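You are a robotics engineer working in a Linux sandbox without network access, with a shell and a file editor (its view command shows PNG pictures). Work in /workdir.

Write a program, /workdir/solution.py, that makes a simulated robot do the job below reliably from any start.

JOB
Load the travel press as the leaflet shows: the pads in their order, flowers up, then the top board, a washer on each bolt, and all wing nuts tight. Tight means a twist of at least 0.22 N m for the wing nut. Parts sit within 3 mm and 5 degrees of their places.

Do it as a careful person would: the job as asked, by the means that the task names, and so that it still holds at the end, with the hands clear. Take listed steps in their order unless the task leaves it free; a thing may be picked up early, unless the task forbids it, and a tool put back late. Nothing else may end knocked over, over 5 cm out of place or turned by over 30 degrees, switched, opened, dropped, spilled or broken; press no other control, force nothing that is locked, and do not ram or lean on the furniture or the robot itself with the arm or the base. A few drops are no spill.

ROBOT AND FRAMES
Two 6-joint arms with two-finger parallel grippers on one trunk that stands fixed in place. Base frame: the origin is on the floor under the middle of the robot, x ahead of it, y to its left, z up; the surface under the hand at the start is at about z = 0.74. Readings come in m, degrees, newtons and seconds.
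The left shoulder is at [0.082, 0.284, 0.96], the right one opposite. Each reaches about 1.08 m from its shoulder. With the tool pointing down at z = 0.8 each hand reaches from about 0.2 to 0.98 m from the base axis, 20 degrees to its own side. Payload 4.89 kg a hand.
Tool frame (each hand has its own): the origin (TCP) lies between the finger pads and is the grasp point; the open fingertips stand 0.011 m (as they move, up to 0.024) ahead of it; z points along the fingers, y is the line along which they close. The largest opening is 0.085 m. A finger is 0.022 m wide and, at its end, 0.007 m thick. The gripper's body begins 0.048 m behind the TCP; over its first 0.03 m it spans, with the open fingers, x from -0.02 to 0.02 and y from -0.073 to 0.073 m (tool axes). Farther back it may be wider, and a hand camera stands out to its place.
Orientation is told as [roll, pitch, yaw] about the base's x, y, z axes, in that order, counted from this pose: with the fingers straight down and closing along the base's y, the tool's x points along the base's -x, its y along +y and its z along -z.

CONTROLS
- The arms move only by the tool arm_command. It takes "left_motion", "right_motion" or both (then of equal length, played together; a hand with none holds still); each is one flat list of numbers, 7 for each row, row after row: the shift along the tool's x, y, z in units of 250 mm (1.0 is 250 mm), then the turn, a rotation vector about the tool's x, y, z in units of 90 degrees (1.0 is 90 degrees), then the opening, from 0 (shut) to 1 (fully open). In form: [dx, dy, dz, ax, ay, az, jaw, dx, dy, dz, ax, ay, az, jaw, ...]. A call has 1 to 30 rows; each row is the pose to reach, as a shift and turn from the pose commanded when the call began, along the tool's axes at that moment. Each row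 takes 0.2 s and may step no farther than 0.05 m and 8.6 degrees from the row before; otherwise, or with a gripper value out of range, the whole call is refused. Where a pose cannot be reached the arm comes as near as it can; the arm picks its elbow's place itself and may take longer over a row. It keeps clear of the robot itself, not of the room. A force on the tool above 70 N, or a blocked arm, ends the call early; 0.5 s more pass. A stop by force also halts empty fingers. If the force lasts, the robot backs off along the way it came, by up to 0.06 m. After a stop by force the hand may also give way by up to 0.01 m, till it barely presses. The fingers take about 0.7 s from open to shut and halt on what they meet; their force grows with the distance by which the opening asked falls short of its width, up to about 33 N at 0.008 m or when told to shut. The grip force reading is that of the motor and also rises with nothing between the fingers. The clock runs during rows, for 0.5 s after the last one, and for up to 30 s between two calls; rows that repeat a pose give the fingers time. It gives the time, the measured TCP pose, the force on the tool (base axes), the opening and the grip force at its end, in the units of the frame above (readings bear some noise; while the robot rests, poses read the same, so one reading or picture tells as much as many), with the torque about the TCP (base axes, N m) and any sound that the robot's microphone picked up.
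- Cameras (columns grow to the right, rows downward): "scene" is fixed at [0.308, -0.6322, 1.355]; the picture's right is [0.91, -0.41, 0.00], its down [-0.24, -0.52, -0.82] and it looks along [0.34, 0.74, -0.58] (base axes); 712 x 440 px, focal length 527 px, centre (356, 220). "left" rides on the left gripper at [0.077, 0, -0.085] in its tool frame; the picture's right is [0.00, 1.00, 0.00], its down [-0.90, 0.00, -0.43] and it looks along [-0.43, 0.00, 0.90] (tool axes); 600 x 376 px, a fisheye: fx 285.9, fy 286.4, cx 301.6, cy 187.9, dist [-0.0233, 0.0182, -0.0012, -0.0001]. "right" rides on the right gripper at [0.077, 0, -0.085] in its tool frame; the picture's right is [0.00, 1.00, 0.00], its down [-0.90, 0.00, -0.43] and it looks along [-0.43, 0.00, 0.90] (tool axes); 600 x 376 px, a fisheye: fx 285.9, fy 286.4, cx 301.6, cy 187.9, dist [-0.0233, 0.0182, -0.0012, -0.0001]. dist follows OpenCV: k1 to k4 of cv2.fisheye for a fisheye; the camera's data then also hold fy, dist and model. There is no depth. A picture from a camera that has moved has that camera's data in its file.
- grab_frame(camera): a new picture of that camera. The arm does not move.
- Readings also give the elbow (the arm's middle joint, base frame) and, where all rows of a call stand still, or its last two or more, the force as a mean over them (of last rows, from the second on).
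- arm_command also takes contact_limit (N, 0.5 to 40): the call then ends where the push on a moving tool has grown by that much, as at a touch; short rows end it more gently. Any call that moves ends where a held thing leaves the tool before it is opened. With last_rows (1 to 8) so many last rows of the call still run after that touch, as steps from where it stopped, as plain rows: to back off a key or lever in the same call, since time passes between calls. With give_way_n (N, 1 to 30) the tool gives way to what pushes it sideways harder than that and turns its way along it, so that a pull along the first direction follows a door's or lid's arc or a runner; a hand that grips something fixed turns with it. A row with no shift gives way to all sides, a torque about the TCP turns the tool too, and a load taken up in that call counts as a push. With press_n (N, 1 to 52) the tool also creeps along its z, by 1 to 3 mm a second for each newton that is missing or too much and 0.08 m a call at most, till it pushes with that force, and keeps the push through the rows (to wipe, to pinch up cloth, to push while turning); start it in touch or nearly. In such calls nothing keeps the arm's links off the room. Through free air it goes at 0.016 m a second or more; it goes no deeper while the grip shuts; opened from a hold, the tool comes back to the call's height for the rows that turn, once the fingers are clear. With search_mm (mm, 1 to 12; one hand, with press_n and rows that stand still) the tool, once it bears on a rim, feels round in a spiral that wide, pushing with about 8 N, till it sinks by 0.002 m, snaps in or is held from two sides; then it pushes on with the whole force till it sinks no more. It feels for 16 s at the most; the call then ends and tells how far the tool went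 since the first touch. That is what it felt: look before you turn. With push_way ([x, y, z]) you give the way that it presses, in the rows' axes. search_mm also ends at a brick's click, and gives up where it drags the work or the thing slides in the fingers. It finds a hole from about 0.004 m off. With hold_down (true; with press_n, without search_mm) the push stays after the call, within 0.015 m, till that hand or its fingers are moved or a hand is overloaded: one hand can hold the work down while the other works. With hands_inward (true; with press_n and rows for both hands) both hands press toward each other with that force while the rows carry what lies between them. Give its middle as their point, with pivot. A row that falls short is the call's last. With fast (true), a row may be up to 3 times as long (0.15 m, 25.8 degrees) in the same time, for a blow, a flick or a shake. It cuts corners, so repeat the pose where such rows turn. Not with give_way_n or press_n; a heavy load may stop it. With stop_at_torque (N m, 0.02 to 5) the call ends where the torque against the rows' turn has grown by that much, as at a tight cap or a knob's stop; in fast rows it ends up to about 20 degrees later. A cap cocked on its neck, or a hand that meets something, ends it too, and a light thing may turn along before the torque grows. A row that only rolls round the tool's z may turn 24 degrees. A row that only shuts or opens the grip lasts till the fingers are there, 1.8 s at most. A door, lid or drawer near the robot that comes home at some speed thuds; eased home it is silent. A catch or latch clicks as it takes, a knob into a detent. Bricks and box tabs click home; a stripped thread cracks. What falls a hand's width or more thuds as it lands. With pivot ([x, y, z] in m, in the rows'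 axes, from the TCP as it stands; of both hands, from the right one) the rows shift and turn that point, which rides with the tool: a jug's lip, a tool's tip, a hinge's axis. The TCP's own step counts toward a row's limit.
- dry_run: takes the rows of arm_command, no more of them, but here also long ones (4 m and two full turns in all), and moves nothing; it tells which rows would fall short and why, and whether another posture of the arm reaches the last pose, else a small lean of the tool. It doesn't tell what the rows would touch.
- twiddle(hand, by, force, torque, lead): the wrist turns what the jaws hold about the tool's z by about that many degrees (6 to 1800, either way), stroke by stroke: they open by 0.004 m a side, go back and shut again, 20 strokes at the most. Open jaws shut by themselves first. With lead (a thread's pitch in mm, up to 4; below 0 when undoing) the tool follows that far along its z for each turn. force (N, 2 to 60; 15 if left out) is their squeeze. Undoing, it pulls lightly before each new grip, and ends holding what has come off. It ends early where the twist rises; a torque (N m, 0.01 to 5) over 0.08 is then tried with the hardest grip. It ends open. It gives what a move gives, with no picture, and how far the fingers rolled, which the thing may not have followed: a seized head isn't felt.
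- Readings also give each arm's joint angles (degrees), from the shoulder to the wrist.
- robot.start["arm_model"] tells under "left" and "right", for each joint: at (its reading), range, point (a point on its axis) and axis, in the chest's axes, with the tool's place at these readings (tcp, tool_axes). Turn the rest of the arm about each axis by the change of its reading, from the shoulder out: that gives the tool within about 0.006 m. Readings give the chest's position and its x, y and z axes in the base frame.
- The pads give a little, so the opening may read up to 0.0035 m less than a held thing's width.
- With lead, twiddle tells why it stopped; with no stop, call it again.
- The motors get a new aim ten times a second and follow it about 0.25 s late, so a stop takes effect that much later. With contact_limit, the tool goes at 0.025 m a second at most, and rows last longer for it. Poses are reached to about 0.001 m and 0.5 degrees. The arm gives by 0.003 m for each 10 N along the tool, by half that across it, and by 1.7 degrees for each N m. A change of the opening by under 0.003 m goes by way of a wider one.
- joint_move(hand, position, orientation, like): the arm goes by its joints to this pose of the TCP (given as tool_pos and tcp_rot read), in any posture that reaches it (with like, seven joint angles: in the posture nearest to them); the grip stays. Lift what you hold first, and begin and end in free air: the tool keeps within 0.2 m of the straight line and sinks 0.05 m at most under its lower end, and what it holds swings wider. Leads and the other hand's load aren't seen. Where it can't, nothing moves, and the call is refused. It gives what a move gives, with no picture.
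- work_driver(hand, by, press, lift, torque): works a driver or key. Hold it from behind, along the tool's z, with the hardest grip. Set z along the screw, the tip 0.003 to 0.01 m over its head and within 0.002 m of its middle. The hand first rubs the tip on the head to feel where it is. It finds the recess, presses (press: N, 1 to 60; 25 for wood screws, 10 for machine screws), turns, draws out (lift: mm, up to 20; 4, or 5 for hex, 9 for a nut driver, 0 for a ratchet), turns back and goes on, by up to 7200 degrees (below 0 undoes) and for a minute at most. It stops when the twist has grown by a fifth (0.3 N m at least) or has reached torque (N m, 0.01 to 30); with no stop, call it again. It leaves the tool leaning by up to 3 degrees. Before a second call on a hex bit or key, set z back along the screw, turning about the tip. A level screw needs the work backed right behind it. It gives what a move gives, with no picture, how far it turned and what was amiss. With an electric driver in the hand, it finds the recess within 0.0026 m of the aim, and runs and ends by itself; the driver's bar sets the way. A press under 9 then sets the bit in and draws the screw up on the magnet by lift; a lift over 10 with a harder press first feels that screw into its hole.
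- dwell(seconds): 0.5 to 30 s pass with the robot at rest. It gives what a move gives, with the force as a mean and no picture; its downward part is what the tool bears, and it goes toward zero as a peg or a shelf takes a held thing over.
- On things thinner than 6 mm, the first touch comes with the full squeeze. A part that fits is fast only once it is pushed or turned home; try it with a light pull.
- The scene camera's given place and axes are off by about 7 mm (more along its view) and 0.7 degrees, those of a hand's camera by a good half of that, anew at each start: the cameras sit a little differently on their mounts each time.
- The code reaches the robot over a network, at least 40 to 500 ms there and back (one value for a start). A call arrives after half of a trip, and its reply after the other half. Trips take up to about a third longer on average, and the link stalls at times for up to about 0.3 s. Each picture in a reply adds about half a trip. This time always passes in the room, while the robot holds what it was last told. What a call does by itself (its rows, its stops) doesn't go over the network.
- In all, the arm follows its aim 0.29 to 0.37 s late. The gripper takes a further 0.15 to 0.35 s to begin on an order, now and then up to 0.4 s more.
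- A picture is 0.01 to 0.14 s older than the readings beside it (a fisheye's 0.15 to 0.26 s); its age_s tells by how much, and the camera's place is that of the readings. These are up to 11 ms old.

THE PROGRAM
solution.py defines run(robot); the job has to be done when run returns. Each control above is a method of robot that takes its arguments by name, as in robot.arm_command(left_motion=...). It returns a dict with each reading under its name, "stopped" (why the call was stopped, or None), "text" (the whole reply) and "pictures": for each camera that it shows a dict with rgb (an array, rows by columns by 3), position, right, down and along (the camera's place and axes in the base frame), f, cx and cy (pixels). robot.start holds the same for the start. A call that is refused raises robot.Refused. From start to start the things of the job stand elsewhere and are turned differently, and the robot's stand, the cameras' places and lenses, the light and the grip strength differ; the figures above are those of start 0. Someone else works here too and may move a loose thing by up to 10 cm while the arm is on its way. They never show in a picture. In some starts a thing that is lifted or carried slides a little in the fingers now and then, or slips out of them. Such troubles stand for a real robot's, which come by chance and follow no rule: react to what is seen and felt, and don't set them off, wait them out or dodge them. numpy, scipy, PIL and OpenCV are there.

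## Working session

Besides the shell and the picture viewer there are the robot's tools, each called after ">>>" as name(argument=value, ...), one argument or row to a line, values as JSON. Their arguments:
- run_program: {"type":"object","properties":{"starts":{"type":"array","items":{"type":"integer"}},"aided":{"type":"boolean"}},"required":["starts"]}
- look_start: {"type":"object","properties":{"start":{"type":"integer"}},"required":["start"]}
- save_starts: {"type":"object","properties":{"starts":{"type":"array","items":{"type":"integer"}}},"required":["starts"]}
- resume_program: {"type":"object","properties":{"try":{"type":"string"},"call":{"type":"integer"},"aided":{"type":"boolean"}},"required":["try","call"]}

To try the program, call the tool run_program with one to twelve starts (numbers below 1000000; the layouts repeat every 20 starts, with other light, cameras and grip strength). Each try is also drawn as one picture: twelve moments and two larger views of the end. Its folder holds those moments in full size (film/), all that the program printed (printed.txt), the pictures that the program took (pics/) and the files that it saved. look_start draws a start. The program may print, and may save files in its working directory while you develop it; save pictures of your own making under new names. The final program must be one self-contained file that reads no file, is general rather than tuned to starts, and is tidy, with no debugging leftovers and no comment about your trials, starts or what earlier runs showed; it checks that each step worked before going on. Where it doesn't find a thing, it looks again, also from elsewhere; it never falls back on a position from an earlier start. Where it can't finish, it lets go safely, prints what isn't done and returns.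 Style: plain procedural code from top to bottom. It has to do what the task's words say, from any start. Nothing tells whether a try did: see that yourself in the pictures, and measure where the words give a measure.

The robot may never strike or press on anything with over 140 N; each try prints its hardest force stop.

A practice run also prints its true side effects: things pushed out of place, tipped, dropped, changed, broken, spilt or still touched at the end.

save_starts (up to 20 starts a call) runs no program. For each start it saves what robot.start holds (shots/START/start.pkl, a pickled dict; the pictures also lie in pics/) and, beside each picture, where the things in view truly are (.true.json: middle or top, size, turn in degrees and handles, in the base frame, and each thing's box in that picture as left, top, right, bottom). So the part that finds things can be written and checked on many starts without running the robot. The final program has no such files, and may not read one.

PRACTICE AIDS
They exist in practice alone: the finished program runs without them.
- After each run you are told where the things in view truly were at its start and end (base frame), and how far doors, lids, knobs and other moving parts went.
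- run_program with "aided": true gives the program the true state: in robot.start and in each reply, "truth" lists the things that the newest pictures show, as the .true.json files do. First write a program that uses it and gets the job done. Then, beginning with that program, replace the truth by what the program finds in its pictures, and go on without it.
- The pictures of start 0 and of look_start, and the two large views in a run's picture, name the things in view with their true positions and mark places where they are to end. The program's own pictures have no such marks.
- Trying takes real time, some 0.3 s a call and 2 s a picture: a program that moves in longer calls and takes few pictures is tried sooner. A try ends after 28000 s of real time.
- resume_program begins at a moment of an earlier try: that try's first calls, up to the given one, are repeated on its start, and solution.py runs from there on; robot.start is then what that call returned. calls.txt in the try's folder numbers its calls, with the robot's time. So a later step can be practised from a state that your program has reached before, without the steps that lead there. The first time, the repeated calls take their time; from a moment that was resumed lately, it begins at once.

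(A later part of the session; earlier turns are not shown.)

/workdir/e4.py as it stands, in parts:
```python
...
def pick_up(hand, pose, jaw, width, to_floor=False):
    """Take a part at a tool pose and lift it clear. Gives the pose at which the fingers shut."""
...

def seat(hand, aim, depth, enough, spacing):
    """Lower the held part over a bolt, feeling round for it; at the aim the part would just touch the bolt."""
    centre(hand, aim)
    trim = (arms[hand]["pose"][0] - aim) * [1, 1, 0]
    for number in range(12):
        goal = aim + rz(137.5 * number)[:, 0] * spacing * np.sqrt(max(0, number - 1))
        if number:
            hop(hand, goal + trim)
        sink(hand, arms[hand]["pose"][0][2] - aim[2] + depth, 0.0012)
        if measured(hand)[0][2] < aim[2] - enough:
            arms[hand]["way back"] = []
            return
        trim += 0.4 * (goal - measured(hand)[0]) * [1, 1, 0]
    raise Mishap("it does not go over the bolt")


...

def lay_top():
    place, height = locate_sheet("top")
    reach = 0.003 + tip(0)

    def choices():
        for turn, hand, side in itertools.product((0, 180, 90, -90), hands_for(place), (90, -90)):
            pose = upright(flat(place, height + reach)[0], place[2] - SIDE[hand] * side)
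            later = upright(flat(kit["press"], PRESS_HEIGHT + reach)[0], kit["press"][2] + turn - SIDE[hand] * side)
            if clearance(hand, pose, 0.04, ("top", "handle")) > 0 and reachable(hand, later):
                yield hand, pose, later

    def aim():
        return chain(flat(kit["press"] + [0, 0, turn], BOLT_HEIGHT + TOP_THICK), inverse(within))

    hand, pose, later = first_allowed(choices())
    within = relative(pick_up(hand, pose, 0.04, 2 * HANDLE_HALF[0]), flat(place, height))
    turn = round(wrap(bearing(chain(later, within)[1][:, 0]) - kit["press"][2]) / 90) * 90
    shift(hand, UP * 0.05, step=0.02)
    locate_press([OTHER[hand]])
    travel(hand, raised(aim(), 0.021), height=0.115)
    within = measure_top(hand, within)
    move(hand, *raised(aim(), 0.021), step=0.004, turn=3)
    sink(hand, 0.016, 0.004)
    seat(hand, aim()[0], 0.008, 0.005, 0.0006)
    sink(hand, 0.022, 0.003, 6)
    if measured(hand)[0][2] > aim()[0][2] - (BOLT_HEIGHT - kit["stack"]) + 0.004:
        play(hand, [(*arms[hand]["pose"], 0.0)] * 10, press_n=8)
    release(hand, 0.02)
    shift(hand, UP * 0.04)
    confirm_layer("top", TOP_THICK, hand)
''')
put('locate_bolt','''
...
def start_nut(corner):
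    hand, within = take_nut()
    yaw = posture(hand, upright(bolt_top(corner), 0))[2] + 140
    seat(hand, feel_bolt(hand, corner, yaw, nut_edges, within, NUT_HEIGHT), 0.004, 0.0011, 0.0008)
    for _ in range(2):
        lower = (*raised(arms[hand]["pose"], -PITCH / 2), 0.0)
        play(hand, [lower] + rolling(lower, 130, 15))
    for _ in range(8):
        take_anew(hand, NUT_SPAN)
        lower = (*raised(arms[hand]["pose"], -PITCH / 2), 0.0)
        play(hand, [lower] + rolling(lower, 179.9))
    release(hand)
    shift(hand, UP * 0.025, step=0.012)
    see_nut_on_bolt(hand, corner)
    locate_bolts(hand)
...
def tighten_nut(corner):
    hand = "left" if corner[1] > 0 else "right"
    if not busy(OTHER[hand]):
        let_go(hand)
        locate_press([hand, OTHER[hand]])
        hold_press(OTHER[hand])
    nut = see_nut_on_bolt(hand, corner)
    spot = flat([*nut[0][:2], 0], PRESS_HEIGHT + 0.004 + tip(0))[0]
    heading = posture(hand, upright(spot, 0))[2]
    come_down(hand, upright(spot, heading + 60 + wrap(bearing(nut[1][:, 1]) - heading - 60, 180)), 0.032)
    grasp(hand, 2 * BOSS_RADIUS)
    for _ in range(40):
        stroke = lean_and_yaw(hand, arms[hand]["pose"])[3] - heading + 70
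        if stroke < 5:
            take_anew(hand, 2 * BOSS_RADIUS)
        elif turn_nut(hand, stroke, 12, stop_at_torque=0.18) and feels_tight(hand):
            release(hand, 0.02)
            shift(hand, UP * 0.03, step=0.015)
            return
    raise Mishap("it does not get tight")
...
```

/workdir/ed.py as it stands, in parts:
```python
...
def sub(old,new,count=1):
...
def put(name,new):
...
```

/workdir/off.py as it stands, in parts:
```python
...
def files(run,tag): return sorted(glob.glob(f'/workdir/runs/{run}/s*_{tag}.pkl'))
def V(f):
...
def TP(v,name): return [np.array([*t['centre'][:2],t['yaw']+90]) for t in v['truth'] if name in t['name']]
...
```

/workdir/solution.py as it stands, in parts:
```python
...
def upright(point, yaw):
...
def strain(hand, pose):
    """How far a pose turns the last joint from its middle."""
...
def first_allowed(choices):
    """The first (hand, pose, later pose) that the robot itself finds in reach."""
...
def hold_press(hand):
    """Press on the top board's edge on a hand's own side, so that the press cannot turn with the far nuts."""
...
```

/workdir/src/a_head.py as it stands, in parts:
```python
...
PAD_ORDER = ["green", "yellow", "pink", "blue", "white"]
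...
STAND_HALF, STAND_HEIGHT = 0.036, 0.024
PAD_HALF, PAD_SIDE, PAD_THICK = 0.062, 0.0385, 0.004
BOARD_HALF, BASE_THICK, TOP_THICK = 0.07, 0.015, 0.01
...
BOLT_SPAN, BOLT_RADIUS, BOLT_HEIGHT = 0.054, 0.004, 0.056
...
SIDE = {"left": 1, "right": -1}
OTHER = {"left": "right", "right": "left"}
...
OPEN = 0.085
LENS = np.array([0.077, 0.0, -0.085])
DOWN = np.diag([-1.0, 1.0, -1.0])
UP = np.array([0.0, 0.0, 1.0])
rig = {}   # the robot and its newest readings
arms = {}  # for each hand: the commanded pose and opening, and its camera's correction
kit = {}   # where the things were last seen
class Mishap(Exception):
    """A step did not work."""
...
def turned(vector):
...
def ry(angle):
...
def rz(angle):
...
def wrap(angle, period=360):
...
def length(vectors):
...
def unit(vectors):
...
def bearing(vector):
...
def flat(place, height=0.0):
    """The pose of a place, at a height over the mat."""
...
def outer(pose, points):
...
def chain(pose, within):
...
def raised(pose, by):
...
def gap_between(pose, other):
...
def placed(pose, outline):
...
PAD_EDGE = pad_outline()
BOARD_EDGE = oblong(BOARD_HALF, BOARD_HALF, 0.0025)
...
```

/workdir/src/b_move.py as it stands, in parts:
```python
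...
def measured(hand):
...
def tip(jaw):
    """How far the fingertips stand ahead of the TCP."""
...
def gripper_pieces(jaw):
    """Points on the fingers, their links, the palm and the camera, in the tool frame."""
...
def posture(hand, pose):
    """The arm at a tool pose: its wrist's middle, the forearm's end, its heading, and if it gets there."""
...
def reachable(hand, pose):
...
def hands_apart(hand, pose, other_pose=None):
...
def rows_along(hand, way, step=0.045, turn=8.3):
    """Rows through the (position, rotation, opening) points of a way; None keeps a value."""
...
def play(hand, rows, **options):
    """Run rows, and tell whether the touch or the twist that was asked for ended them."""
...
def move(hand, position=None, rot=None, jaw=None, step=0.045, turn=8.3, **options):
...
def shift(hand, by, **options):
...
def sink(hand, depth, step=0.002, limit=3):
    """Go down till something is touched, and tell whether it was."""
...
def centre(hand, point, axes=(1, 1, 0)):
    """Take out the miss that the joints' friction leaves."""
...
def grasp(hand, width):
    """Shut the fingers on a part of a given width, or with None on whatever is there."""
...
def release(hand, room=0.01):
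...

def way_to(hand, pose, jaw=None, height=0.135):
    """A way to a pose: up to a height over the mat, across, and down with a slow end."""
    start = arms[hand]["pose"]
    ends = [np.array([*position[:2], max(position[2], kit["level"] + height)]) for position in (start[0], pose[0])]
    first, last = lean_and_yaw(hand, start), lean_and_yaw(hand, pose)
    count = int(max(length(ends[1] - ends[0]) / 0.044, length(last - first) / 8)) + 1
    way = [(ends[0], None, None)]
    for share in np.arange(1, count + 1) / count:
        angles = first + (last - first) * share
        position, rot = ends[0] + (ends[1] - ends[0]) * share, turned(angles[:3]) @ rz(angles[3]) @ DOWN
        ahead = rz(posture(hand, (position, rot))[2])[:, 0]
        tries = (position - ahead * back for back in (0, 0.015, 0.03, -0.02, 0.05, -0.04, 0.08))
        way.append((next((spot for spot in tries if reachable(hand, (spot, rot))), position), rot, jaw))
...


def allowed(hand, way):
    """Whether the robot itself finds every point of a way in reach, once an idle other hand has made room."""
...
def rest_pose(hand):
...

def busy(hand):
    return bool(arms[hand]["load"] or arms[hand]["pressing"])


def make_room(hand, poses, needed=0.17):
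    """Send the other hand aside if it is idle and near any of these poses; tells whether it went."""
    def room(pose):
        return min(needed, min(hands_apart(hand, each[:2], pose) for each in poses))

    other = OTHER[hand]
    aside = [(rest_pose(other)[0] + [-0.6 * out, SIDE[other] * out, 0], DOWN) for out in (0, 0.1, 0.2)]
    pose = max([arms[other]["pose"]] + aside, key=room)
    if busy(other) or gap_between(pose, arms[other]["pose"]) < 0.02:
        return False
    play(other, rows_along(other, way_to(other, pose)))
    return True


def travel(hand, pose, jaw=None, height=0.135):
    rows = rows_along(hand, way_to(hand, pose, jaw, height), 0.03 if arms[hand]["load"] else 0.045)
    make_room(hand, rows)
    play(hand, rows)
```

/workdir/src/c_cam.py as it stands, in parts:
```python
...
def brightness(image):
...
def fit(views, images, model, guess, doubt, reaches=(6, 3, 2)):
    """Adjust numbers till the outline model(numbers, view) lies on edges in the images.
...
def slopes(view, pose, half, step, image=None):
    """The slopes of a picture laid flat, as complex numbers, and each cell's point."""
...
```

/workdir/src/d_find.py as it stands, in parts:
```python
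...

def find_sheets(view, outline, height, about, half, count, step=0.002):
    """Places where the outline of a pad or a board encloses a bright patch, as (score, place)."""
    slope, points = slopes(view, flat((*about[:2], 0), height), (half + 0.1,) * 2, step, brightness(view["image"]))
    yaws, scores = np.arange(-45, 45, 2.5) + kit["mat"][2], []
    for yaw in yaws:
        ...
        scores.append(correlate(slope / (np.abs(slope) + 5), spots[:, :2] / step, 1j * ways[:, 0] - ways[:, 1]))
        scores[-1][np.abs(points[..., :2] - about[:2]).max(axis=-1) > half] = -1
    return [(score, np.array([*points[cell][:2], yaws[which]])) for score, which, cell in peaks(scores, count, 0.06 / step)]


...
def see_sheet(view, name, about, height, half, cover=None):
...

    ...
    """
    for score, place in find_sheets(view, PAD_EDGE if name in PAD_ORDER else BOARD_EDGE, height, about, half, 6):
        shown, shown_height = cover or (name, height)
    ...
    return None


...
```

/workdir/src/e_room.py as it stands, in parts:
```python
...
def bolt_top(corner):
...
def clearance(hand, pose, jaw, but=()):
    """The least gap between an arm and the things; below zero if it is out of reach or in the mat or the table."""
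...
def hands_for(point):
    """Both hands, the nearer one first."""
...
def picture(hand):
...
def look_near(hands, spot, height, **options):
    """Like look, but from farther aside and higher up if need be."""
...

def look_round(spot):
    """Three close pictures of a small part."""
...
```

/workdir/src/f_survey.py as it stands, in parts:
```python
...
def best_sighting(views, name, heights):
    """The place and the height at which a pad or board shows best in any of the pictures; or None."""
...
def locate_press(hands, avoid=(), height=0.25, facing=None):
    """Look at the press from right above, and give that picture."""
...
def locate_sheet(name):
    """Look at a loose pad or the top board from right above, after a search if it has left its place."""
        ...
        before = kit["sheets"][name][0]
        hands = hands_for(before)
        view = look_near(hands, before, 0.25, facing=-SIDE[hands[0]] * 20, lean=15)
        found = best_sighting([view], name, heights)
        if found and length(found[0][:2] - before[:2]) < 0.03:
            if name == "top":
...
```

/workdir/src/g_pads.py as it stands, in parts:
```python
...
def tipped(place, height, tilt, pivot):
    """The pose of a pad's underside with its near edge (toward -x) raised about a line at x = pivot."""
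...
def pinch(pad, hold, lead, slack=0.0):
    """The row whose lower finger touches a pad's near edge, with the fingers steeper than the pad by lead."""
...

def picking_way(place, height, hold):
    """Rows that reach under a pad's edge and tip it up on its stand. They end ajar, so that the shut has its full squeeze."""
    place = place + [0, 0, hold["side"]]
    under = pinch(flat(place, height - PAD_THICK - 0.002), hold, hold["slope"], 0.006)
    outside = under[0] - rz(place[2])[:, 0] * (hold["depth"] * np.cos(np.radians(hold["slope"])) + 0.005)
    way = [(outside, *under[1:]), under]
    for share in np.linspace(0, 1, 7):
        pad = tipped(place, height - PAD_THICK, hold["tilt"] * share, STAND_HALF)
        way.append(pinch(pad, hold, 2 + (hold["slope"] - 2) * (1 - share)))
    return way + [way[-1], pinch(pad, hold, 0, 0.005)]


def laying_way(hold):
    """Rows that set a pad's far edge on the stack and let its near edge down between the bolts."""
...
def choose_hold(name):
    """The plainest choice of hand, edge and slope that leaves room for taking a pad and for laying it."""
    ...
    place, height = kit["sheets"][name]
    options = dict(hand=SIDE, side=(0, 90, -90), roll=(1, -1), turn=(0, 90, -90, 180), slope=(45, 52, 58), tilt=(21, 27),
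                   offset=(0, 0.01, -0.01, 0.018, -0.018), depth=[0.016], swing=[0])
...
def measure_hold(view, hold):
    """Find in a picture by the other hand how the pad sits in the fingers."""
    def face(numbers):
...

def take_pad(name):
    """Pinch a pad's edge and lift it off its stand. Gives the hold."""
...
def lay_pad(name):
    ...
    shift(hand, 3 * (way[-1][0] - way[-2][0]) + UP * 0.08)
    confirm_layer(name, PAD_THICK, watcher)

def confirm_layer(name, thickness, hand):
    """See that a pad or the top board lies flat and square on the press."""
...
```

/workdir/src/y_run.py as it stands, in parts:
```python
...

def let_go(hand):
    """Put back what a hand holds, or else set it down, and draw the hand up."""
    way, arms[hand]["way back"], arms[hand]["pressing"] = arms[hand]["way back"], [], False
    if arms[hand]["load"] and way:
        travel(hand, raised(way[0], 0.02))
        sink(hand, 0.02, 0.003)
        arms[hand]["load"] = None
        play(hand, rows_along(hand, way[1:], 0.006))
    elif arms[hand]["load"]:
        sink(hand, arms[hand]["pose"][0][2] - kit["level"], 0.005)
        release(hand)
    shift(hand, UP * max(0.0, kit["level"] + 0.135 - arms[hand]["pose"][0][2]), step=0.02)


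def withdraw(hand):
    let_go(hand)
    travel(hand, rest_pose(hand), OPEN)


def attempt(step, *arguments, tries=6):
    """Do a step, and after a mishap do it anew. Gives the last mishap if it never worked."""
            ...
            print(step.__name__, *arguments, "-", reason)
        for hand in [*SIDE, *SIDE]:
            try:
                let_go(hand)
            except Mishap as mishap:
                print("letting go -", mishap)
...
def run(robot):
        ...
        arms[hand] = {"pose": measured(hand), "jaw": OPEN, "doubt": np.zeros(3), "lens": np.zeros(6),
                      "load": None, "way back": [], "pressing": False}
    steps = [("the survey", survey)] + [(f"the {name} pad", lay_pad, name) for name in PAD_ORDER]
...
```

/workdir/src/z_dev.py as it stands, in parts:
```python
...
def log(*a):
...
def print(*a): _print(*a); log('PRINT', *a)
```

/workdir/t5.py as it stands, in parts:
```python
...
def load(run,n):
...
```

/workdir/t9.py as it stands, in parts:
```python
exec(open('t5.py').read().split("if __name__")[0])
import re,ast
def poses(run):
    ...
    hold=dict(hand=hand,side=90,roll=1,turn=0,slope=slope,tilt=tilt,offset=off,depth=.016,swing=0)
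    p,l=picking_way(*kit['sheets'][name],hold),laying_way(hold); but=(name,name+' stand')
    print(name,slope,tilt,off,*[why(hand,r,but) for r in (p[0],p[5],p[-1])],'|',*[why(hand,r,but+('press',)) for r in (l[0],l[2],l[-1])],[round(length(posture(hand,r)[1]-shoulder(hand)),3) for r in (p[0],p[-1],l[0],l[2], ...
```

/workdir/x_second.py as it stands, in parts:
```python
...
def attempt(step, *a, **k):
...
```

```bash
cd /workdir && cp -r src src_020 && cat > e30.py <<'E'
from ed import *
# --- routes
sub('''def way_to(hand, pose, jaw=None, height=0.135):
    """A way to a pose: up to a height over the mat, across, and down with a slow end."""''','''def way_to(hand, pose, jaw=None, height=0.135, bulge=0.0):
    """A way to a pose: up to a height over the mat, across in a line or a bow, and down with a slow end."""''')
sub('''        position, rot = ends[0] + (ends[1] - ends[0]) * share, turned(angles[:3]) @ rz(angles[3]) @ DOWN
''','''        position, rot = ends[0] + (ends[1] - ends[0]) * share, turned(angles[:3]) @ rz(angles[3]) @ DOWN
        position += bulge * np.sin(np.pi * share) * unit(np.cross(UP, ends[1] - ends[0]))
''')
put('busy','''
def busy(hand):
    return bool(arms[hand]["load"] or arms[hand]["bracing"])


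def steer(hand, pose, jaw=None, height=0.135):
    """Go to a pose, by a detour if the other arm is in the way."""
    def rows_by(more, bulge):
        return rows_along(hand, way_to(hand, pose, jaw, height + more, bulge), 0.03 if arms[hand]["load"] else 0.045)

    needed = min(0.125, hands_apart(hand, arms[hand]["pose"])) - 0.004
    for more, bulge in itertools.product((0, 0.12, 0.24), (0, 0.08, -0.08, 0.16, -0.16)):
        rows = rows_by(more, bulge)
        if all(hands_apart(hand, row[:2]) > needed and (not (more or bulge) or reachable(hand, row)) for row in rows):
            play(hand, rows)
            return
    raise Mishap(f"the {OTHER[hand]} arm is in the way")
''')
sub('''    play(other, rows_along(other, way_to(other, pose)))
''','''    steer(other, pose)
''')
put('travel','''
def travel(hand, pose, jaw=None, height=0.135):
    make_room(hand, rows_along(hand, way_to(hand, pose, jaw, height)))
    steer(hand, pose, jaw, height)
''')
# --- pads
put('picking_way','''
def picking_way(place, height, hold):
    """Rows that reach under a pad's edge and tip it up on its stand. They end ajar, so that the shut has its full squeeze."""
    place = place + [0, 0, hold["side"]]
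    under = pinch(flat(place, height - PAD_THICK - 0.002), hold, hold["slope"], 0.006)
    outside = under[0] - rz(place[2])[:, 0] * (hold["depth"] * np.cos(np.radians(hold["slope"])) + 0.005)
    way = [(outside, *under[1:]), under]
    for share in np.linspace(0, 1, 7):
        pad = tipped(place, height - PAD_THICK, hold["tilt"] * share, STAND_HALF)
        way.append(pinch(pad, hold, hold["slope"] * (1 - share), 0.004))
    return way
''')
sub('tilt=(21, 27),','tilt=(21, 27, 33, 39),')
put('take_pad','''
def find_slid_pad(name):
    """The place of a pad on or near its stand, also if it has slid so far that it leans; or None."""
    stand = kit["stands"][name]
    view = look_down(stand)
    leans = [tipped(stand + [0, 0, side], STAND_HEIGHT + PAD_THICK, tilt, STAND_HALF) for side in (0, 90, 180, 270) for tilt in (7, 15)]
    planes = [(middle, rot @ rz(-bearing(rot[:, 0]))) for middle, rot in leans + [flat(stand, STAND_HEIGHT + PAD_THICK)]]
    score, place = max((find_sheets(view, PAD_EDGE, plane, 0.08, 1)[0] for plane in planes), key=lambda each: each[0])
    log("slid", score, place - stand)
    return np.array([*place[:2], stand[2] + wrap(place[2] - stand[2], 90)]) if score > 0.35 else None


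def draw_back(name):
    """Draw a pad that has slid back to the middle of its stand, with two fingertips on its face."""
    stand = kit["stands"][name]

    def choices():
        for hand, turn in itertools.product(hands_for(stand), (0, 180, 90, -90)):
            pose = upright(middle + way / 2, bearing(way) + turn)
            if strain(hand, pose) < 120:
                yield hand, pose, upright(middle - way / 2, bearing(way) + turn + stand[2] - place[2])

    for _ in range(5):
        place = find_slid_pad(name)
        if place is None or gap_between(flat(place), flat(stand)) < 0.012:
            return
        way, middle = flat(place)[0] - flat(stand)[0], flat(stand, STAND_HEIGHT + PAD_THICK + tip(0))[0]
        way *= min(1, 0.044 / length(way))
        hand, pose, later = first_allowed(choices())
        travel(hand, raised(pose, 0.025), 0.028)
        sink(hand, 0.029, 0.002)
        move(hand, later[0] + arms[hand]["pose"][0] - pose[0], later[1], step=0.004, turn=3, press_n=4)
        shift(hand, UP * 0.02, step=0.005)


def take_pad(name):
    """Pinch a pad's edge and lift it off its stand. Gives the hold."""
    touched = any(each[0] == name for each in kit["tried"])
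    if touched:
        draw_back(name)
    place, height = locate_sheet(name)
    if not touched:
        kit["stands"][name] = place
    hold = choose_hold(name)
    kit["tried"].append((name, hold["hand"], hold["side"], hold["turn"]))
    hand, way = hold["hand"], picking_way(place, height, hold)
    make_room(hand, way)
    travel(hand, raised(way[0], 0.025), way[0][2])
    if sink(hand, 0.025, 0.005, 4) or move(hand, *way[1], step=0.004, contact_limit=4):
        move(hand, *raised(way[0], 0.003), step=0.006)
        raise Mishap("the fingers met something beside it")
    try:
        play(hand, rows_along(hand, way[2:] + [(None, None, 0.0)]))
        grasp(hand, PAD_THICK)
    except Mishap:
        play(hand, rows_along(hand, way[::-1], 0.006))
        raise
    arms[hand]["way back"] = way[::-1]
    shift(hand, UP * 0.03, step=0.012)
    return hold
''')
put('lay_pad','''
def set_pad_down(name, hold):
    """Carry a pad over the press, where the other hand's camera sees both, and let it down on the stack."""
    hand, watcher = hold["hand"], OTHER[hold["hand"]]
    over = laying_way(hold)[0]
    waits = ((over[0] - rz(turn) @ unit(over[1][:, 2] * [1, 1, 0]) * 0.13, over[1]) for turn in (0, 45, -45, 90, -90))
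    wait = next((pose for pose in waits if reachable(hand, pose) and allowed(hand, way_to(hand, pose))), over[:2])
    travel(hand, wait, height=0.21 if hold["turn"] else 0.14)
    locate_press([watcher], [row[:2] for row in laying_way(hold)[::5]])
    for _ in range(4):
        move(hand, *laying_way(hold)[0], step=0.02)
        if measure_hold(picture(watcher), hold) and gap_between(laying_way(hold)[0], arms[hand]["pose"]) < 0.008:
            break
    else:
        raise Mishap("it does not show well in the fingers")
    way = laying_way(hold)
    move(hand, *way[0], step=0.003)
    if move(hand, *way[1], step=0.005, contact_limit=3) and measured(hand)[0][2] > way[1][0][2] + 0.006:
        raise Mishap("it met a bolt")
    move(hand, *way[2], step=0.002)
    note_laid(hand, name, PAD_THICK)
    play(hand, rows_along(hand, way[3:-1]))
    move(hand, *way[-1], step=0.004)
    away = way[-1][0] + 3 * (way[-1][0] - way[-2][0]) + UP * 0.08, way[-1][1]
    make_room(hand, [away], 0.15)
    move(hand, *away)


def note_laid(hand, name, thickness):
    arms[hand]["load"] = None
    kit.update(laid=kit["laid"] + [name], stack=kit["stack"] + thickness)
    del kit["sheets"][name]


def nearest_hands(place):
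    """Both hands, first the one whose wrist is nearer to a place."""
    return sorted(SIDE, key=lambda hand: length(posture(hand, arms[hand]["pose"])[0][:2] - place[:2]))


def lay_pad(name):
    if name not in kit["laid"]:
        set_pad_down(name, take_pad(name))
    view = locate_press(nearest_hands(kit["press"]))
    place, share = fit([view], [view["image"]], lambda n, view: placed(flat(n, kit["stack"]), PAD_EDGE), kit["press"], [0.003, 0.003, 4])
    log("pad off", name, place - kit["press"], share)
    if share < 0.4 or length(place[:2] - kit["press"][:2]) > 0.003 or abs(place[2] - kit["press"][2]) > 5:
        raise Mishap("it does not lie square on the press")
''')
put('confirm_layer','')
sub('''def find_sheets(view, outline, height, about, half, count, step=0.002):
    """Places where the outline of a pad or a board encloses a bright patch, as (score, place)."""
    slope, points = slopes(view, flat((*about[:2], 0), height), (half + 0.1,) * 2, step, brightness(view["image"]))''',
'''def find_sheets(view, outline, plane, half, count, step=0.002):
    """Places on a plane where the outline of a pad or a board encloses a bright patch, as (score, place)."""
    slope, points = slopes(view, plane, (half + 0.1,) * 2, step, brightness(view["image"]))''')
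sub('scores[-1][np.abs(points[..., :2] - about[:2]).max(axis=-1) > half] = -1','scores[-1][np.abs(points - plane[0]).max(axis=-1) > half] = -1')
sub('else BOARD_EDGE, height, about, half, 6):','else BOARD_EDGE, flat((*about[:2], 0), height), half, 6):')
sub('''        hands = hands_for(before)
        view = look_near(hands, before, 0.25, facing=-SIDE[hands[0]] * 20, lean=15)
        found = best_sighting([view], name, heights)
''','''        found = best_sighting([look_down(before)], name, heights)
''')
sub('def look_round(spot):','''def look_down(place):
    """A picture of a pad or a board from right above."""
    hands = hands_for(place)
    return look_near(hands, place, 0.25, facing=-SIDE[hands[0]] * 20, lean=15)


def look_round(spot):''')
# --- top
sub('def lay_top():\n','def fit_top():\n    """Take the top board by its handle and lower it over the bolts."""\n')
sub('''    release(hand, 0.02)
    shift(hand, UP * 0.04)
    confirm_layer("top", TOP_THICK, hand)
''','''    if measured(hand)[0][2] > aim()[0][2] - (BOLT_HEIGHT - kit["stack"]) + 0.005:
        raise Mishap("it sticks on the bolts")
    note_laid(hand, "top", TOP_THICK)
    release(hand, 0.02)
    shift(hand, UP * 0.04)


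def lay_top():
    if "top" not in kit["laid"]:
        fit_top()
    locate_press(nearest_hands(kit["press"]))
''')
# --- nuts
sub('def seat(hand, aim, depth, enough, spacing):','def seat(hand, aim, depth, enough, spacing, pecks=12):')
sub('    for number in range(12):\n        goal','    for number in range(pecks):\n        goal')
sub('0.004, 0.0011, 0.0008)','0.004, 0.0011, 0.0008, 5)')
put('hold_press','''
def brace_press(hand):
    """Set a hand's shut fingers against a corner of the base, so that it cannot turn with the other hand's nuts."""
    side, press = SIDE[hand], flat(kit["press"])
    outward, pieces = press[1][:, 0] * side, gripper_pieces(0)
    working = [upright(bolt_top((x, -side)) + UP * 0.02, yaw) for x in (1, -1) for yaw in (-90, 0, 90)]

    def choices():
        for (lean, roll), swing in itertools.product(((48, 90), (48, -90), (36, 0), (30, 0)), (45, 60, 75)):
            rot = rz(kit["press"][2] - 90 * side - swing) @ ry(-lean) @ rz(roll * side) @ DOWN
            tips = np.concatenate(pieces[0:4:3]) @ rot.T
            spot = outer(press, [side * BOARD_HALF, side * BOLT_SPAN, 0.002 - tips[:, 2].min()])
            pose = spot - tips[np.argmin(tips @ outward)] * [1, 1, 0] + outward * 0.007, rot
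            if clearance(hand, pose, 0) > 0.004 and all(hands_apart(hand, pose, other) > 0.125 for other in working):
                yield hand, pose, pose

    _, pose, _ = first_allowed(choices())
    travel(hand, raised(pose, 0.07), 0.0)
    centre(hand, pose[0])
    if sink(hand, 0.07, 0.005, 4) and measured(hand)[0][2] > pose[0][2] + 0.005:
        raise Mishap("the fingers met something beside the press")
    arms[hand].update({"bracing": True, "way back": [(*pose, None)]})
    shift(hand, outward * -0.007, step=0.002)
''')
sub('hold_press(OTHER[hand])','brace_press(OTHER[hand])')
put('let_go','''
def let_go(hand):
    """Put back what a hand holds, or else set it down, and draw the hand up."""
    way, bracing = arms[hand]["way back"], arms[hand]["bracing"]
    arms[hand].update({"way back": [], "bracing": False})
    if bracing:
        play(hand, rows_along(hand, way, 0.004))
    elif arms[hand]["load"] and way:
        travel(hand, raised(way[0], 0.02), height=0.21)
        sink(hand, 0.02, 0.003)
        arms[hand]["load"] = None
        play(hand, rows_along(hand, way[1:], 0.006))
    elif arms[hand]["load"]:
        sink(hand, arms[hand]["pose"][0][2] - kit["level"], 0.005)
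        release(hand)
    if arms[hand]["pose"][0][2] < kit["level"] + 0.13:
        move(hand, flat([*arms[hand]["pose"][0][:2], 0], 0.135)[0], step=0.02)
''')
sub('"pressing": False}','"bracing": False}')
sub('''        for hand in [*SIDE, *SIDE]:
            try:
                let_go(hand)
''','''        for way_out, hand in itertools.product((let_go, withdraw), [*SIDE, *SIDE]):
            try:
                way_out(hand)
''')
put('withdraw','''
def withdraw(hand):
    let_go(hand)
    if gap_between(arms[hand]["pose"], rest_pose(hand)) > 0.02:
        travel(hand, rest_pose(hand), OPEN)
''')
E
python e30.py && grep -n "pressing\|confirm_layer" src/*.py; python mk.py
```

```text
1775 lines
```

```bash
cd /workdir && cat > e31.py <<'E'
from ed import *
put('steer','''
def steer(hand, pose, jaw=None, height=0.135):
    """Go to a pose, by a detour if the other arm is in the way."""
    def rows_by(more, bulge):
        return rows_along(hand, way_to(hand, pose, jaw, height + more, bulge), 0.03 if arms[hand]["load"] else 0.045)

    def room(rows):
        return min(0.12, *(hands_apart(hand, row[:2]) for row in rows))

    rows, at_start = rows_by(0, 0), room([arms[hand]["pose"]])
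    if room(rows) < at_start - 0.003:
        detours = itertools.starmap(rows_by, itertools.product((0, 0.12, 0.24), (0, 0.08, -0.08, 0.16, -0.16)))
        rows = max([rows] + [each for each in detours if all(reachable(hand, row) for row in each)],
                   key=lambda each: round(room(each), 2))
    if room(rows) < min(0.1, at_start - 0.005):
        raise Mishap(f"the {OTHER[hand]} arm is in the way")
    play(hand, rows)
''')
sub('''    if measured(hand)[0][2] > aim()[0][2] - (BOLT_HEIGHT - kit["stack"]) + 0.005:
        raise Mishap("it sticks on the bolts")
''','')
E
python e31.py; cat > t11.py <<'E'
exec(open('t9.py').read().split("if __name__")[0].replace('split("','split("if __name__")[0]) #'))
E
cat > t11.py <<'E'
exec(open('t5.py').read().split("if __name__")[0])
s=open('t9.py').read().split('\n'); exec('\n'.join(s[1:9]))
load('018_start33',3)
for h in SIDE: arms[h].update(bracing=False,load=None)
def play(hand,rows): print('  play',hand,len(rows),'room',round(min(hands_apart(hand,r[:2]) for r in rows),3),'zmax',round(max(r[0][2] for r in rows),2),all(reachable(hand,r) for r in rows))
for n,w,c,l in poses('018_start33'):
    if n in('283','284','292','360'):
        for h in SIDE: arms[h]['pose']=c[h]
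        print(n)
        for h in SIDE:
            t=time.time()
            try: steer(h,rest_pose(h))
            except Mishap as m: print('  ',h,m)
            print('   t',round(time.time()-t,1))
allowed=lambda *a:True
for run in ('018_start33','015_start17','015_start4','015_start1','015_start5','018_start32'):
    load(run,2); out=[]
    for name in PAD_ORDER:
        t=time.time()
        try: h=choose_hold(name); out.append(f"{h['hand'][0]} s{h['side']} r{h['roll']} t{h['turn']} {h['slope']}/{h['tilt']} {h['offset']*1000:.0f} ({time.time()-t:.0f}s)")
        except Mishap: out.append('none')
        del kit['sheets'][name]; kit['stack']+=.004
    print(run,kit['mat'],' | '.join(out))
E
python t11.py; ls shots
```

```text
283
   left the right arm is in the way
   t 0.3
  play right 21 room 0.118 zmax 1.0 True
   t 0.2
284
   left the right arm is in the way
   t 0.3
  play right 21 room 0.106 zmax 1.0 True
   t 0.2
292
   left the right arm is in the way
   t 0.3
  play right 24 room 0.111 zmax 1.0 True
   t 0.3
360
  play left 16 room 0.07 zmax 1.0 True
   t 0.0
  play right 18 room 0.088 zmax 1.0 True
   t 0.4
018_start33 [ 0.69  0.09 45.06] r s90 r1 t0 45/39 0 (2s) | r s0 r1 t0 45/21 0 (0s) | r s0 r1 t0 58/27 -10 (1s) | r s0 r1 t0 45/21 0 (0s) | r s0 r1 t0 45/21 0 (0s)
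015_start17 [ 0.55  0.12 -0.03] l s-90 r-1 t0 45/21 10 (0s) | l s-90 r-1 t0 45/21 10 (0s) | none | r s90 r1 t0 45/27 10 (0s) | r s90 r1 t0 45/21 0 (0s)
015_start4 [0.6  0.17 0.  ] r s90 r1 t0 45/27 -18 (1s) | l s-90 r-1 t0 45/21 10 (0s) | l s-90 r-1 t0 45/27 0 (1s) | r s90 r1 t0 45/27 10 (0s) | l s-90 r-1 t0 45/21 0 (0s)
015_start1 [ 0.6   0.12 -0.04] r s90 r1 t0 45/27 -18 (1s) | l s-90 r-1 t0 45/21 10 (0s) | l s-90 r-1 t0 45/27 0 (1s) | r s90 r1 t0 45/27 10 (0s) | l s-90 r-1 t0 45/21 0 (0s)
015_start5 [ 0.5   0.02 -0.02] r s90 r1 t0 45/27 -18 (0s) | l s-90 r-1 t0 45/21 10 (0s) | l s-90 r-1 t0 45/21 0 (0s) | r s90 r1 t0 45/27 10 (0s) | r s90 r1 t0 45/21 0 (0s)
018_start32 [0.5  0.12 0.03] r s90 r1 t0 45/27 -18 (1s) | l s-90 r-1 t0 45/21 10 (0s) | l s-90 r-1 t0 45/21 0 (0s) | r s90 r1 t0 45/27 10 (0s) | r s90 r1 t0 45/21 0 (0s)
0
1
10
11
12
13
14
15
16
17
18
19
2
3
4
5
6
7
8
9
```

```bash
cd /workdir && cat > mkdrop.py <<'E'
import pickle,sys
# mkdrop.py start:mode ...   mode = pads | metal | letters
modes={}
for a in sys.argv[1:]:
    s,m=a.split(':'); d=pickle.load(open(f'shots/{s}/start.pkl','rb'))
    modes[tuple(round(x,3) for x in list(d['left_tool_pos'])+list(d['right_tool_pos']))]=(m,int(s))
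open('x_drop.py','w').write(f'MODES={modes!r}\n'+'''
_shift = shift; _run = run
def run(robot):
    global LAST
    here = np.array(list(robot.start['left_tool_pos']) + list(robot.start['right_tool_pos']))
    DEV['mode'], seed = next((m for k, m in MODES.items() if length(here - k) < 0.003), ('', 0))
    DEV['rng'] = np.random.default_rng(seed + SEED); DEV['dropped'] = set()
    LAST = dict(pads=7, metal=15).get(DEV['mode'], LAST); log('MODE', DEV['mode'])
    _run(robot)
def shift(hand, by, **o):
    caller, step, rng = sys._getframe(1).f_code.co_name, DEV.get('step'), DEV['rng']
    r = _shift(hand, by, **o)
    if caller in ('take_pad', 'pick_up') and step not in DEV['dropped'] and DEV['mode'] == ('pads' if step <= 7 else 'metal'):
        DEV['dropped'].add(step); p, rot = arms[hand]['pose']; load = arms[hand]['load']
        if step < 7:
            ahead = unit(rot[:, 2] * [1, 1, 0]); d, a = rng.uniform(0.015, 0.05), rng.uniform(-10, 10); log('DROP', d, a)
            move(hand, p + ahead * d - UP * 0.018, rz(a) @ rot, step=0.01); arms[hand]['load'] = None
            move(hand, jaw=0.012); move(hand, arms[hand]['pose'][0] - rot[:, 2] * 0.035, step=0.018)
        else:
            d, a = rng.uniform(-0.009, 0.009, 2), rng.uniform(-35, 35) * (step > 11); log('DROP', d, a)
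            move(hand, p + [*d, 0] + (rot - rot @ ry(a)) @ [0, 0, 0.02], rot @ ry(a)); arms[hand]['load'] = None
            move(hand, jaw=load + 0.008)
        arms[hand]['load'] = load; move(hand, jaw=0.0)
    return r
SEED = 0
''')
print(modes)
E
python mkdrop.py 3:pads 9:pads 19:pads 0:metal 6:metal 12:metal && python mk.py extra=x_drop.py && python - <<'E'
import pickle
for s in (13,4,17,16,1,5): d=pickle.load(open(f'/workdir/shots/{s}/start.pkl','rb')); print(s,d['left_tool_pos'],d['right_tool_pos'])
E
python -m pyflakes solution.py 2>&1 | head
```

```text
{(0.539, 0.155, 1.09, 0.67, -0.357, 1.034): ('pads', 3), (0.629, 0.385, 0.991, 0.691, -0.28, 0.993): ('pads', 9), (0.513, 0.366, 1.077, 0.539, -0.155, 1.009): ('pads', 19), (0.565, 0.367, 1.053, 0.548, -0.12, 1.073): ('metal', 0), (0.708, 0.288, 1.012, 0.538, -0.279, 1.031): ('metal', 6), (0.555, 0.259, 1.016, 0.678, -0.221, 1.049): ('metal', 12)}
1803 lines
13 [0.6596, 0.2846, 0.9896] [0.6336, -0.2795, 1.0031]
4 [0.6446, 0.4285, 1.0457] [0.5432, -0.1385, 1.0106]
17 [0.6313, 0.4152, 1.0156] [0.5967, -0.1626, 1.0838]
16 [0.5829, 0.5276, 1.01] [0.5596, -0.0334, 1.0314]
1 [0.6129, 0.3838, 1.0597] [0.5525, -0.095, 0.9951]
5 [0.602, 0.2147, 1.0135] [0.5291, -0.3209, 0.9913]
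python3.13: No module named pyflakes
```

```bash
cd /workdir && cat > mock.py <<'E'
exec(open('t5.py').read().split("if __name__")[0])
log=lambda *a:None; VERB=[0]; DEV={}
def call(control,**a):
    r=dict(stopped=None,text='')
    if control=='arm_command':
        h='left' if 'left_motion' in a else 'right'; rows=np.array(a[h+'_motion']).reshape(-1,7); assert all(type(x)==float for x in a[h+'_motion'])
        P=np.vstack([np.zeros(3),rows[:,:3]])*.25; assert length(np.diff(P,axis=0)).max()<=.05 and 0<=rows[:,6].min() and rows[:,6].max()<=1
        p,R=chain(arms[h]['pose'],(P[-1],turned(rows[-1,3:6]*90)))
        rig[h+'_tool_pos']=p; rig[h+'_tcp_rot']=Rotation.from_matrix(R@DOWN).as_euler('xyz',degrees=True); rig[h+'_opening']=max(rows[-1,6]*OPEN,WIDTH[0])
        if VERB[0]: print('   ',sys._getframe(2).f_code.co_name,sys._getframe(3).f_code.co_name,h,len(rows),(p*1000).round(),rig[h+'_tcp_rot'].round(),round(rows[-1,6]*85),{k:v for k,v in a.items() if 'motion' not in k},round(hands_apart(h,(p,R)),3))
    return r
WIDTH=[.004]
def setup(run,n):
    load(run,n)
    for h in SIDE:
        arms[h].update(bracing=False,load=None); call('arm_command',**{h+'_motion':[0.]*6+[1.]})
picture=lambda hand:dict(hand=hand,image=None,pose=chain(measured(hand),(LENS,np.eye(3))))
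see_press=lambda v:True
measure_hold=lambda v,h:True
best_sighting=lambda v,n,h:kit['sheets'][n]
fit=lambda *a:(kit['press'],1)
E
cat > t12.py <<'E'
exec(open('mock.py').read())
setup('018_start20',2); VERB[0]=1
kit['tried'].append(('green','right',90,0)); seq=[kit['stands']['green']+[.003,.05,8],kit['stands']['green']]
find_slid_pad=lambda n:seq.pop(0)
print(attempt(lay_pad,'green'))
setup('018_start20',16); WIDTH[0]=0
for h in ('right','left'): let_go(OTHER[h]); brace_press(h)
withdraw('left'); withdraw('right')
setup('018_start20',2); WIDTH[0]=.004
exec(open('x_drop.py').read()); DEV.update(mode='pads',step=2,rng=np.random.default_rng(0),dropped=set()); take_pad('green')
VERB[0]=0; setup('018_start20',12); DEV.update(mode='metal',step=12); WIDTH[0]=.039; VERB[0]=1
pick_up('right',upright([.5,-.2,.78],0),.05,.039)
E
python t12.py | cut -c1-150; cat > t13.py <<'E'
exec(open('t5.py').read().split("if __name__")[0])
log=print
for f in files('018_start26','locate_sheet')[:4]:
    v=V(f); look_down=lambda p:v; t=time.time(); n='green' if f==files('018_start26','locate_sheet')[0] else 'yellow'
    np.set_printoptions(precision=4); print(find_slid_pad(n),TP(v,n),time.time()-t)
E
python t13.py
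```

```text
    steer travel left 8 [729. 323. 826.] [ 0.  0. 87.] 28 {} 0.582
    move shift left 15 [729. 323. 797.] [ 0.  0. 87.] 28 {'contact_limit': 3} 0.583
    move draw_back left 11 [726. 279. 797.] [ 0.  0. 79.] 28 {'press_n': 4} 0.574
    move shift left 5 [726. 279. 817.] [ 0.  0. 79.] 28 {} 0.574
    steer travel left 18 [776. 283. 897.] [  0.  15. -20.] 85 {} 0.575
    steer make_room left 14 [460. 520. 999.] [-0.  0.  0.] 85 {} 0.523
    steer travel right 24 [749. 229. 812.] [45. -0.  3.] 30 {} 0.455
    move shift right 6 [749. 229. 787.] [45.  0.  3.] 30 {'contact_limit': 4} 0.464
    move take_pad right 5 [748. 245. 787.] [45.  0.  3.] 30 {'contact_limit': 4} 0.451
    take_pad lay_pad right 8 [748. 245. 825.] [63.  0.  3.] 0 {} 0.458
    move grasp right 1 [748. 245. 825.] [63.  0.  3.] 0 {} 0.458
    move shift right 3 [748. 245. 855.] [63.  0.  3.] 0 {} 0.448
    steer travel right 21 [670. -68. 885.] [60.  0. -0.] 0 {} 0.573
    steer travel left 14 [649. 181. 914.] [-0. 14. 53.] 85 {} 0.276
    move set_pad_down right 7 [670.  62. 885.] [60.  0. -0.] 0 {} 0.158
    move set_pad_down right 1 [670.  62. 885.] [60.  0. -0.] 0 {} 0.158
    move set_pad_down right 10 [670.  62. 835.] [60.  0. -0.] 0 {'contact_limit': 3} 0.178
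    move set_pad_down right 3 [670.  66. 833.] [60.  0. -0.] 0 {} 0.176
    set_pad_down lay_pad right 7 [670.  63. 794.] [45.  0. -0.] 26 {} 0.195
    move set_pad_down right 5 [670.  43. 794.] [45.  0. -0.] 26 {} 0.21
    move set_pad_down right 3 [670. -17. 874.] [45.  0. -0.] 26 {} 0.229
    steer make_room right 17 [ 460. -520.  999.] [ 0.  0. -0.] 26 {} 0.552
    steer travel left 19 [679.  73. 898.] [  0.  14. -60.] 85 {} 0.496
None
slid 0.9246577024459839 [ 0.      0.     -0.5663]
[0.6266 0.2002 2.5376] [array([0.627, 0.2  , 3.   ])] 3.7278828620910645
slid 0.9310322999954224 [ 0.      0.     -0.9951]
[ 0.4696  0.3549 -4.9624] [array([ 0.47 ,  0.355, -4.   ])] 2.470961809158325
slid 0.8966370820999146 [  0.004   -0.0261 -10.9951]
[  0.4736   0.3288 -14.9624] [array([  0.473,   0.329, -15.   ])] 2.3596339225769043
slid 0.9099063873291016 [ -0.002   -0.042  -10.9951]
[  0.4676   0.3129 -14.9624] [array([  0.468,   0.314, -14.   ])] 2.3145976066589355Traceback (most recent call last):
  File "/workdir/t12.py", line 6, in <module>
    setup('018_start20',16); WIDTH[0]=0
    ~~~~~^^^^^^^^^^^^^^^^^^
  File "<string>", line 16, in setup
  File "<string>", line 10, in call
ValueError: call stack is not deep enough
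```

```bash
cd /workdir && python - <<'E'
from ed import *
sub('''        way, middle = flat(place)[0] - flat(stand)[0], flat(stand, STAND_HEIGHT + PAD_THICK + tip(0))[0]
        way *= min(1, 0.044 / length(way))
''','''        way = unit(flat(place)[0] - flat(stand)[0]) * min(length(place[:2] - stand[:2]), 0.044)
''')
sub('''    stand = kit["stands"][name]

    def choices''','''    stand = kit["stands"][name]
    middle = flat(stand, STAND_HEIGHT + PAD_THICK + tip(0))[0]

    def choices''')
sub('''    view = locate_press(nearest_hands(kit["press"]))
    place''','''    view = check_press()
    place''')
sub('''    locate_press(nearest_hands(kit["press"]))
''','''    check_press()
''')
put('nearest_hands','''
def check_press():
    """See with the nearer hand that the press has the layer on top that was laid last, and give that picture."""
    hands = sorted(SIDE, key=lambda hand: length(posture(hand, arms[hand]["pose"])[0][:2] - kit["press"][:2]))
    return locate_press(hands, facing=bearing(-arms[hands[0]]["pose"][1][:, 0]))
''')
E
sed -i 's/^def setup(run,n):/def setup(run,n):\n    VERB[0]=0/; s/^picture=lambda/_s=setup\ndef setup(*a): _s(*a); VERB[0]=1\npicture=lambda/' mock.py; python t12.py | cut -c1-150 | tail -32
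```

```text
None
    steer travel right 14 [550.  62. 842.] [ 48.  -0. -47.] 0 {} 0.421
    move shift right 15 [550.  62. 772.] [ 48.  -0. -47.] 0 {'contact_limit': 4} 0.436
    move shift right 4 [557.  62. 772.] [ 48.  -0. -47.] 0 {} 0.442
    let_go <module> right 2 [550.  62. 772.] [ 48.  -0. -47.] 0 {} 0.436
    move let_go right 6 [550.  62. 884.] [ 48.  -0. -47.] 0 {} 0.417
    steer travel left 22 [753. 183. 847.] [   0.  -36. -137.] 0 {} 0.277
    move shift left 14 [753. 183. 777.] [   0.  -36. -137.] 0 {'contact_limit': 4} 0.294
    move shift left 4 [746. 183. 777.] [   0.  -36. -137.] 0 {} 0.289
    let_go withdraw left 2 [753. 183. 777.] [   0.  -36. -137.] 0 {} 0.294
    move let_go left 6 [753. 183. 884.] [   0.  -36. -137.] 0 {} 0.275
    steer travel left 22 [460. 520. 999.] [-0.  0. -0.] 85 {} 0.417
    steer travel right 18 [ 460. -520.  999.] [ 0. -0. -0.] 85 {} 0.523
    steer travel left 17 [776. 283. 897.] [  0.  15. -20.] 85 {} 0.575
    steer make_room left 14 [460. 520. 999.] [0. 0. 0.] 85 {} 0.523
    steer travel right 24 [749. 229. 812.] [45. -0.  3.] 30 {} 0.455
    move shift right 6 [749. 229. 787.] [45.  0.  3.] 30 {'contact_limit': 4} 0.464
    move take_pad right 5 [748. 245. 787.] [45.  0.  3.] 30 {'contact_limit': 4} 0.451
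    take_pad <module> right 8 [748. 245. 825.] [63.  0.  3.] 0 {} 0.458
    move grasp right 1 [748. 245. 825.] [63.  0.  3.] 0 {} 0.458
    move shift right 3 [748. 245. 855.] [63.  0.  3.] 0 {} 0.448
    move shift right 5 [746. 282. 837.] [63.  0. -2.] 0 {} 0.417
    move shift right 1 [746. 282. 837.] [63. -0. -2.] 12 {} 0.417
    move shift right 2 [748. 251. 853.] [63. -0. -2.] 12 {} 0.437
    move shift right 1 [748. 251. 853.] [63. -0. -2.] 0 {} 0.437
    steer travel right 14 [ 500. -200.  804.] [0. 0. 0.] 50 {} 0.528
    move shift right 7 [ 500. -200.  780.] [0. 0. 0.] 50 {'contact_limit': 4} 0.529
    move grasp right 1 [ 500. -200.  780.] [0. 0. 0.] 0 {} 0.529
    move shift right 4 [ 500. -200.  810.] [0. 0. 0.] 0 {} 0.528
    move shift right 3 [ 499. -209.  809.] [-0. 22. -0.] 0 {} 0.54
    move shift right 1 [ 499. -209.  809.] [-0. 22. -0.] 47 {} 0.54
    move shift right 1 [ 499. -209.  809.] [-0. 22. -0.] 0 {} 0.54
```

```bash
cd /workdir && python mk.py extra=x_drop.py
```

```text
1804 lines
```

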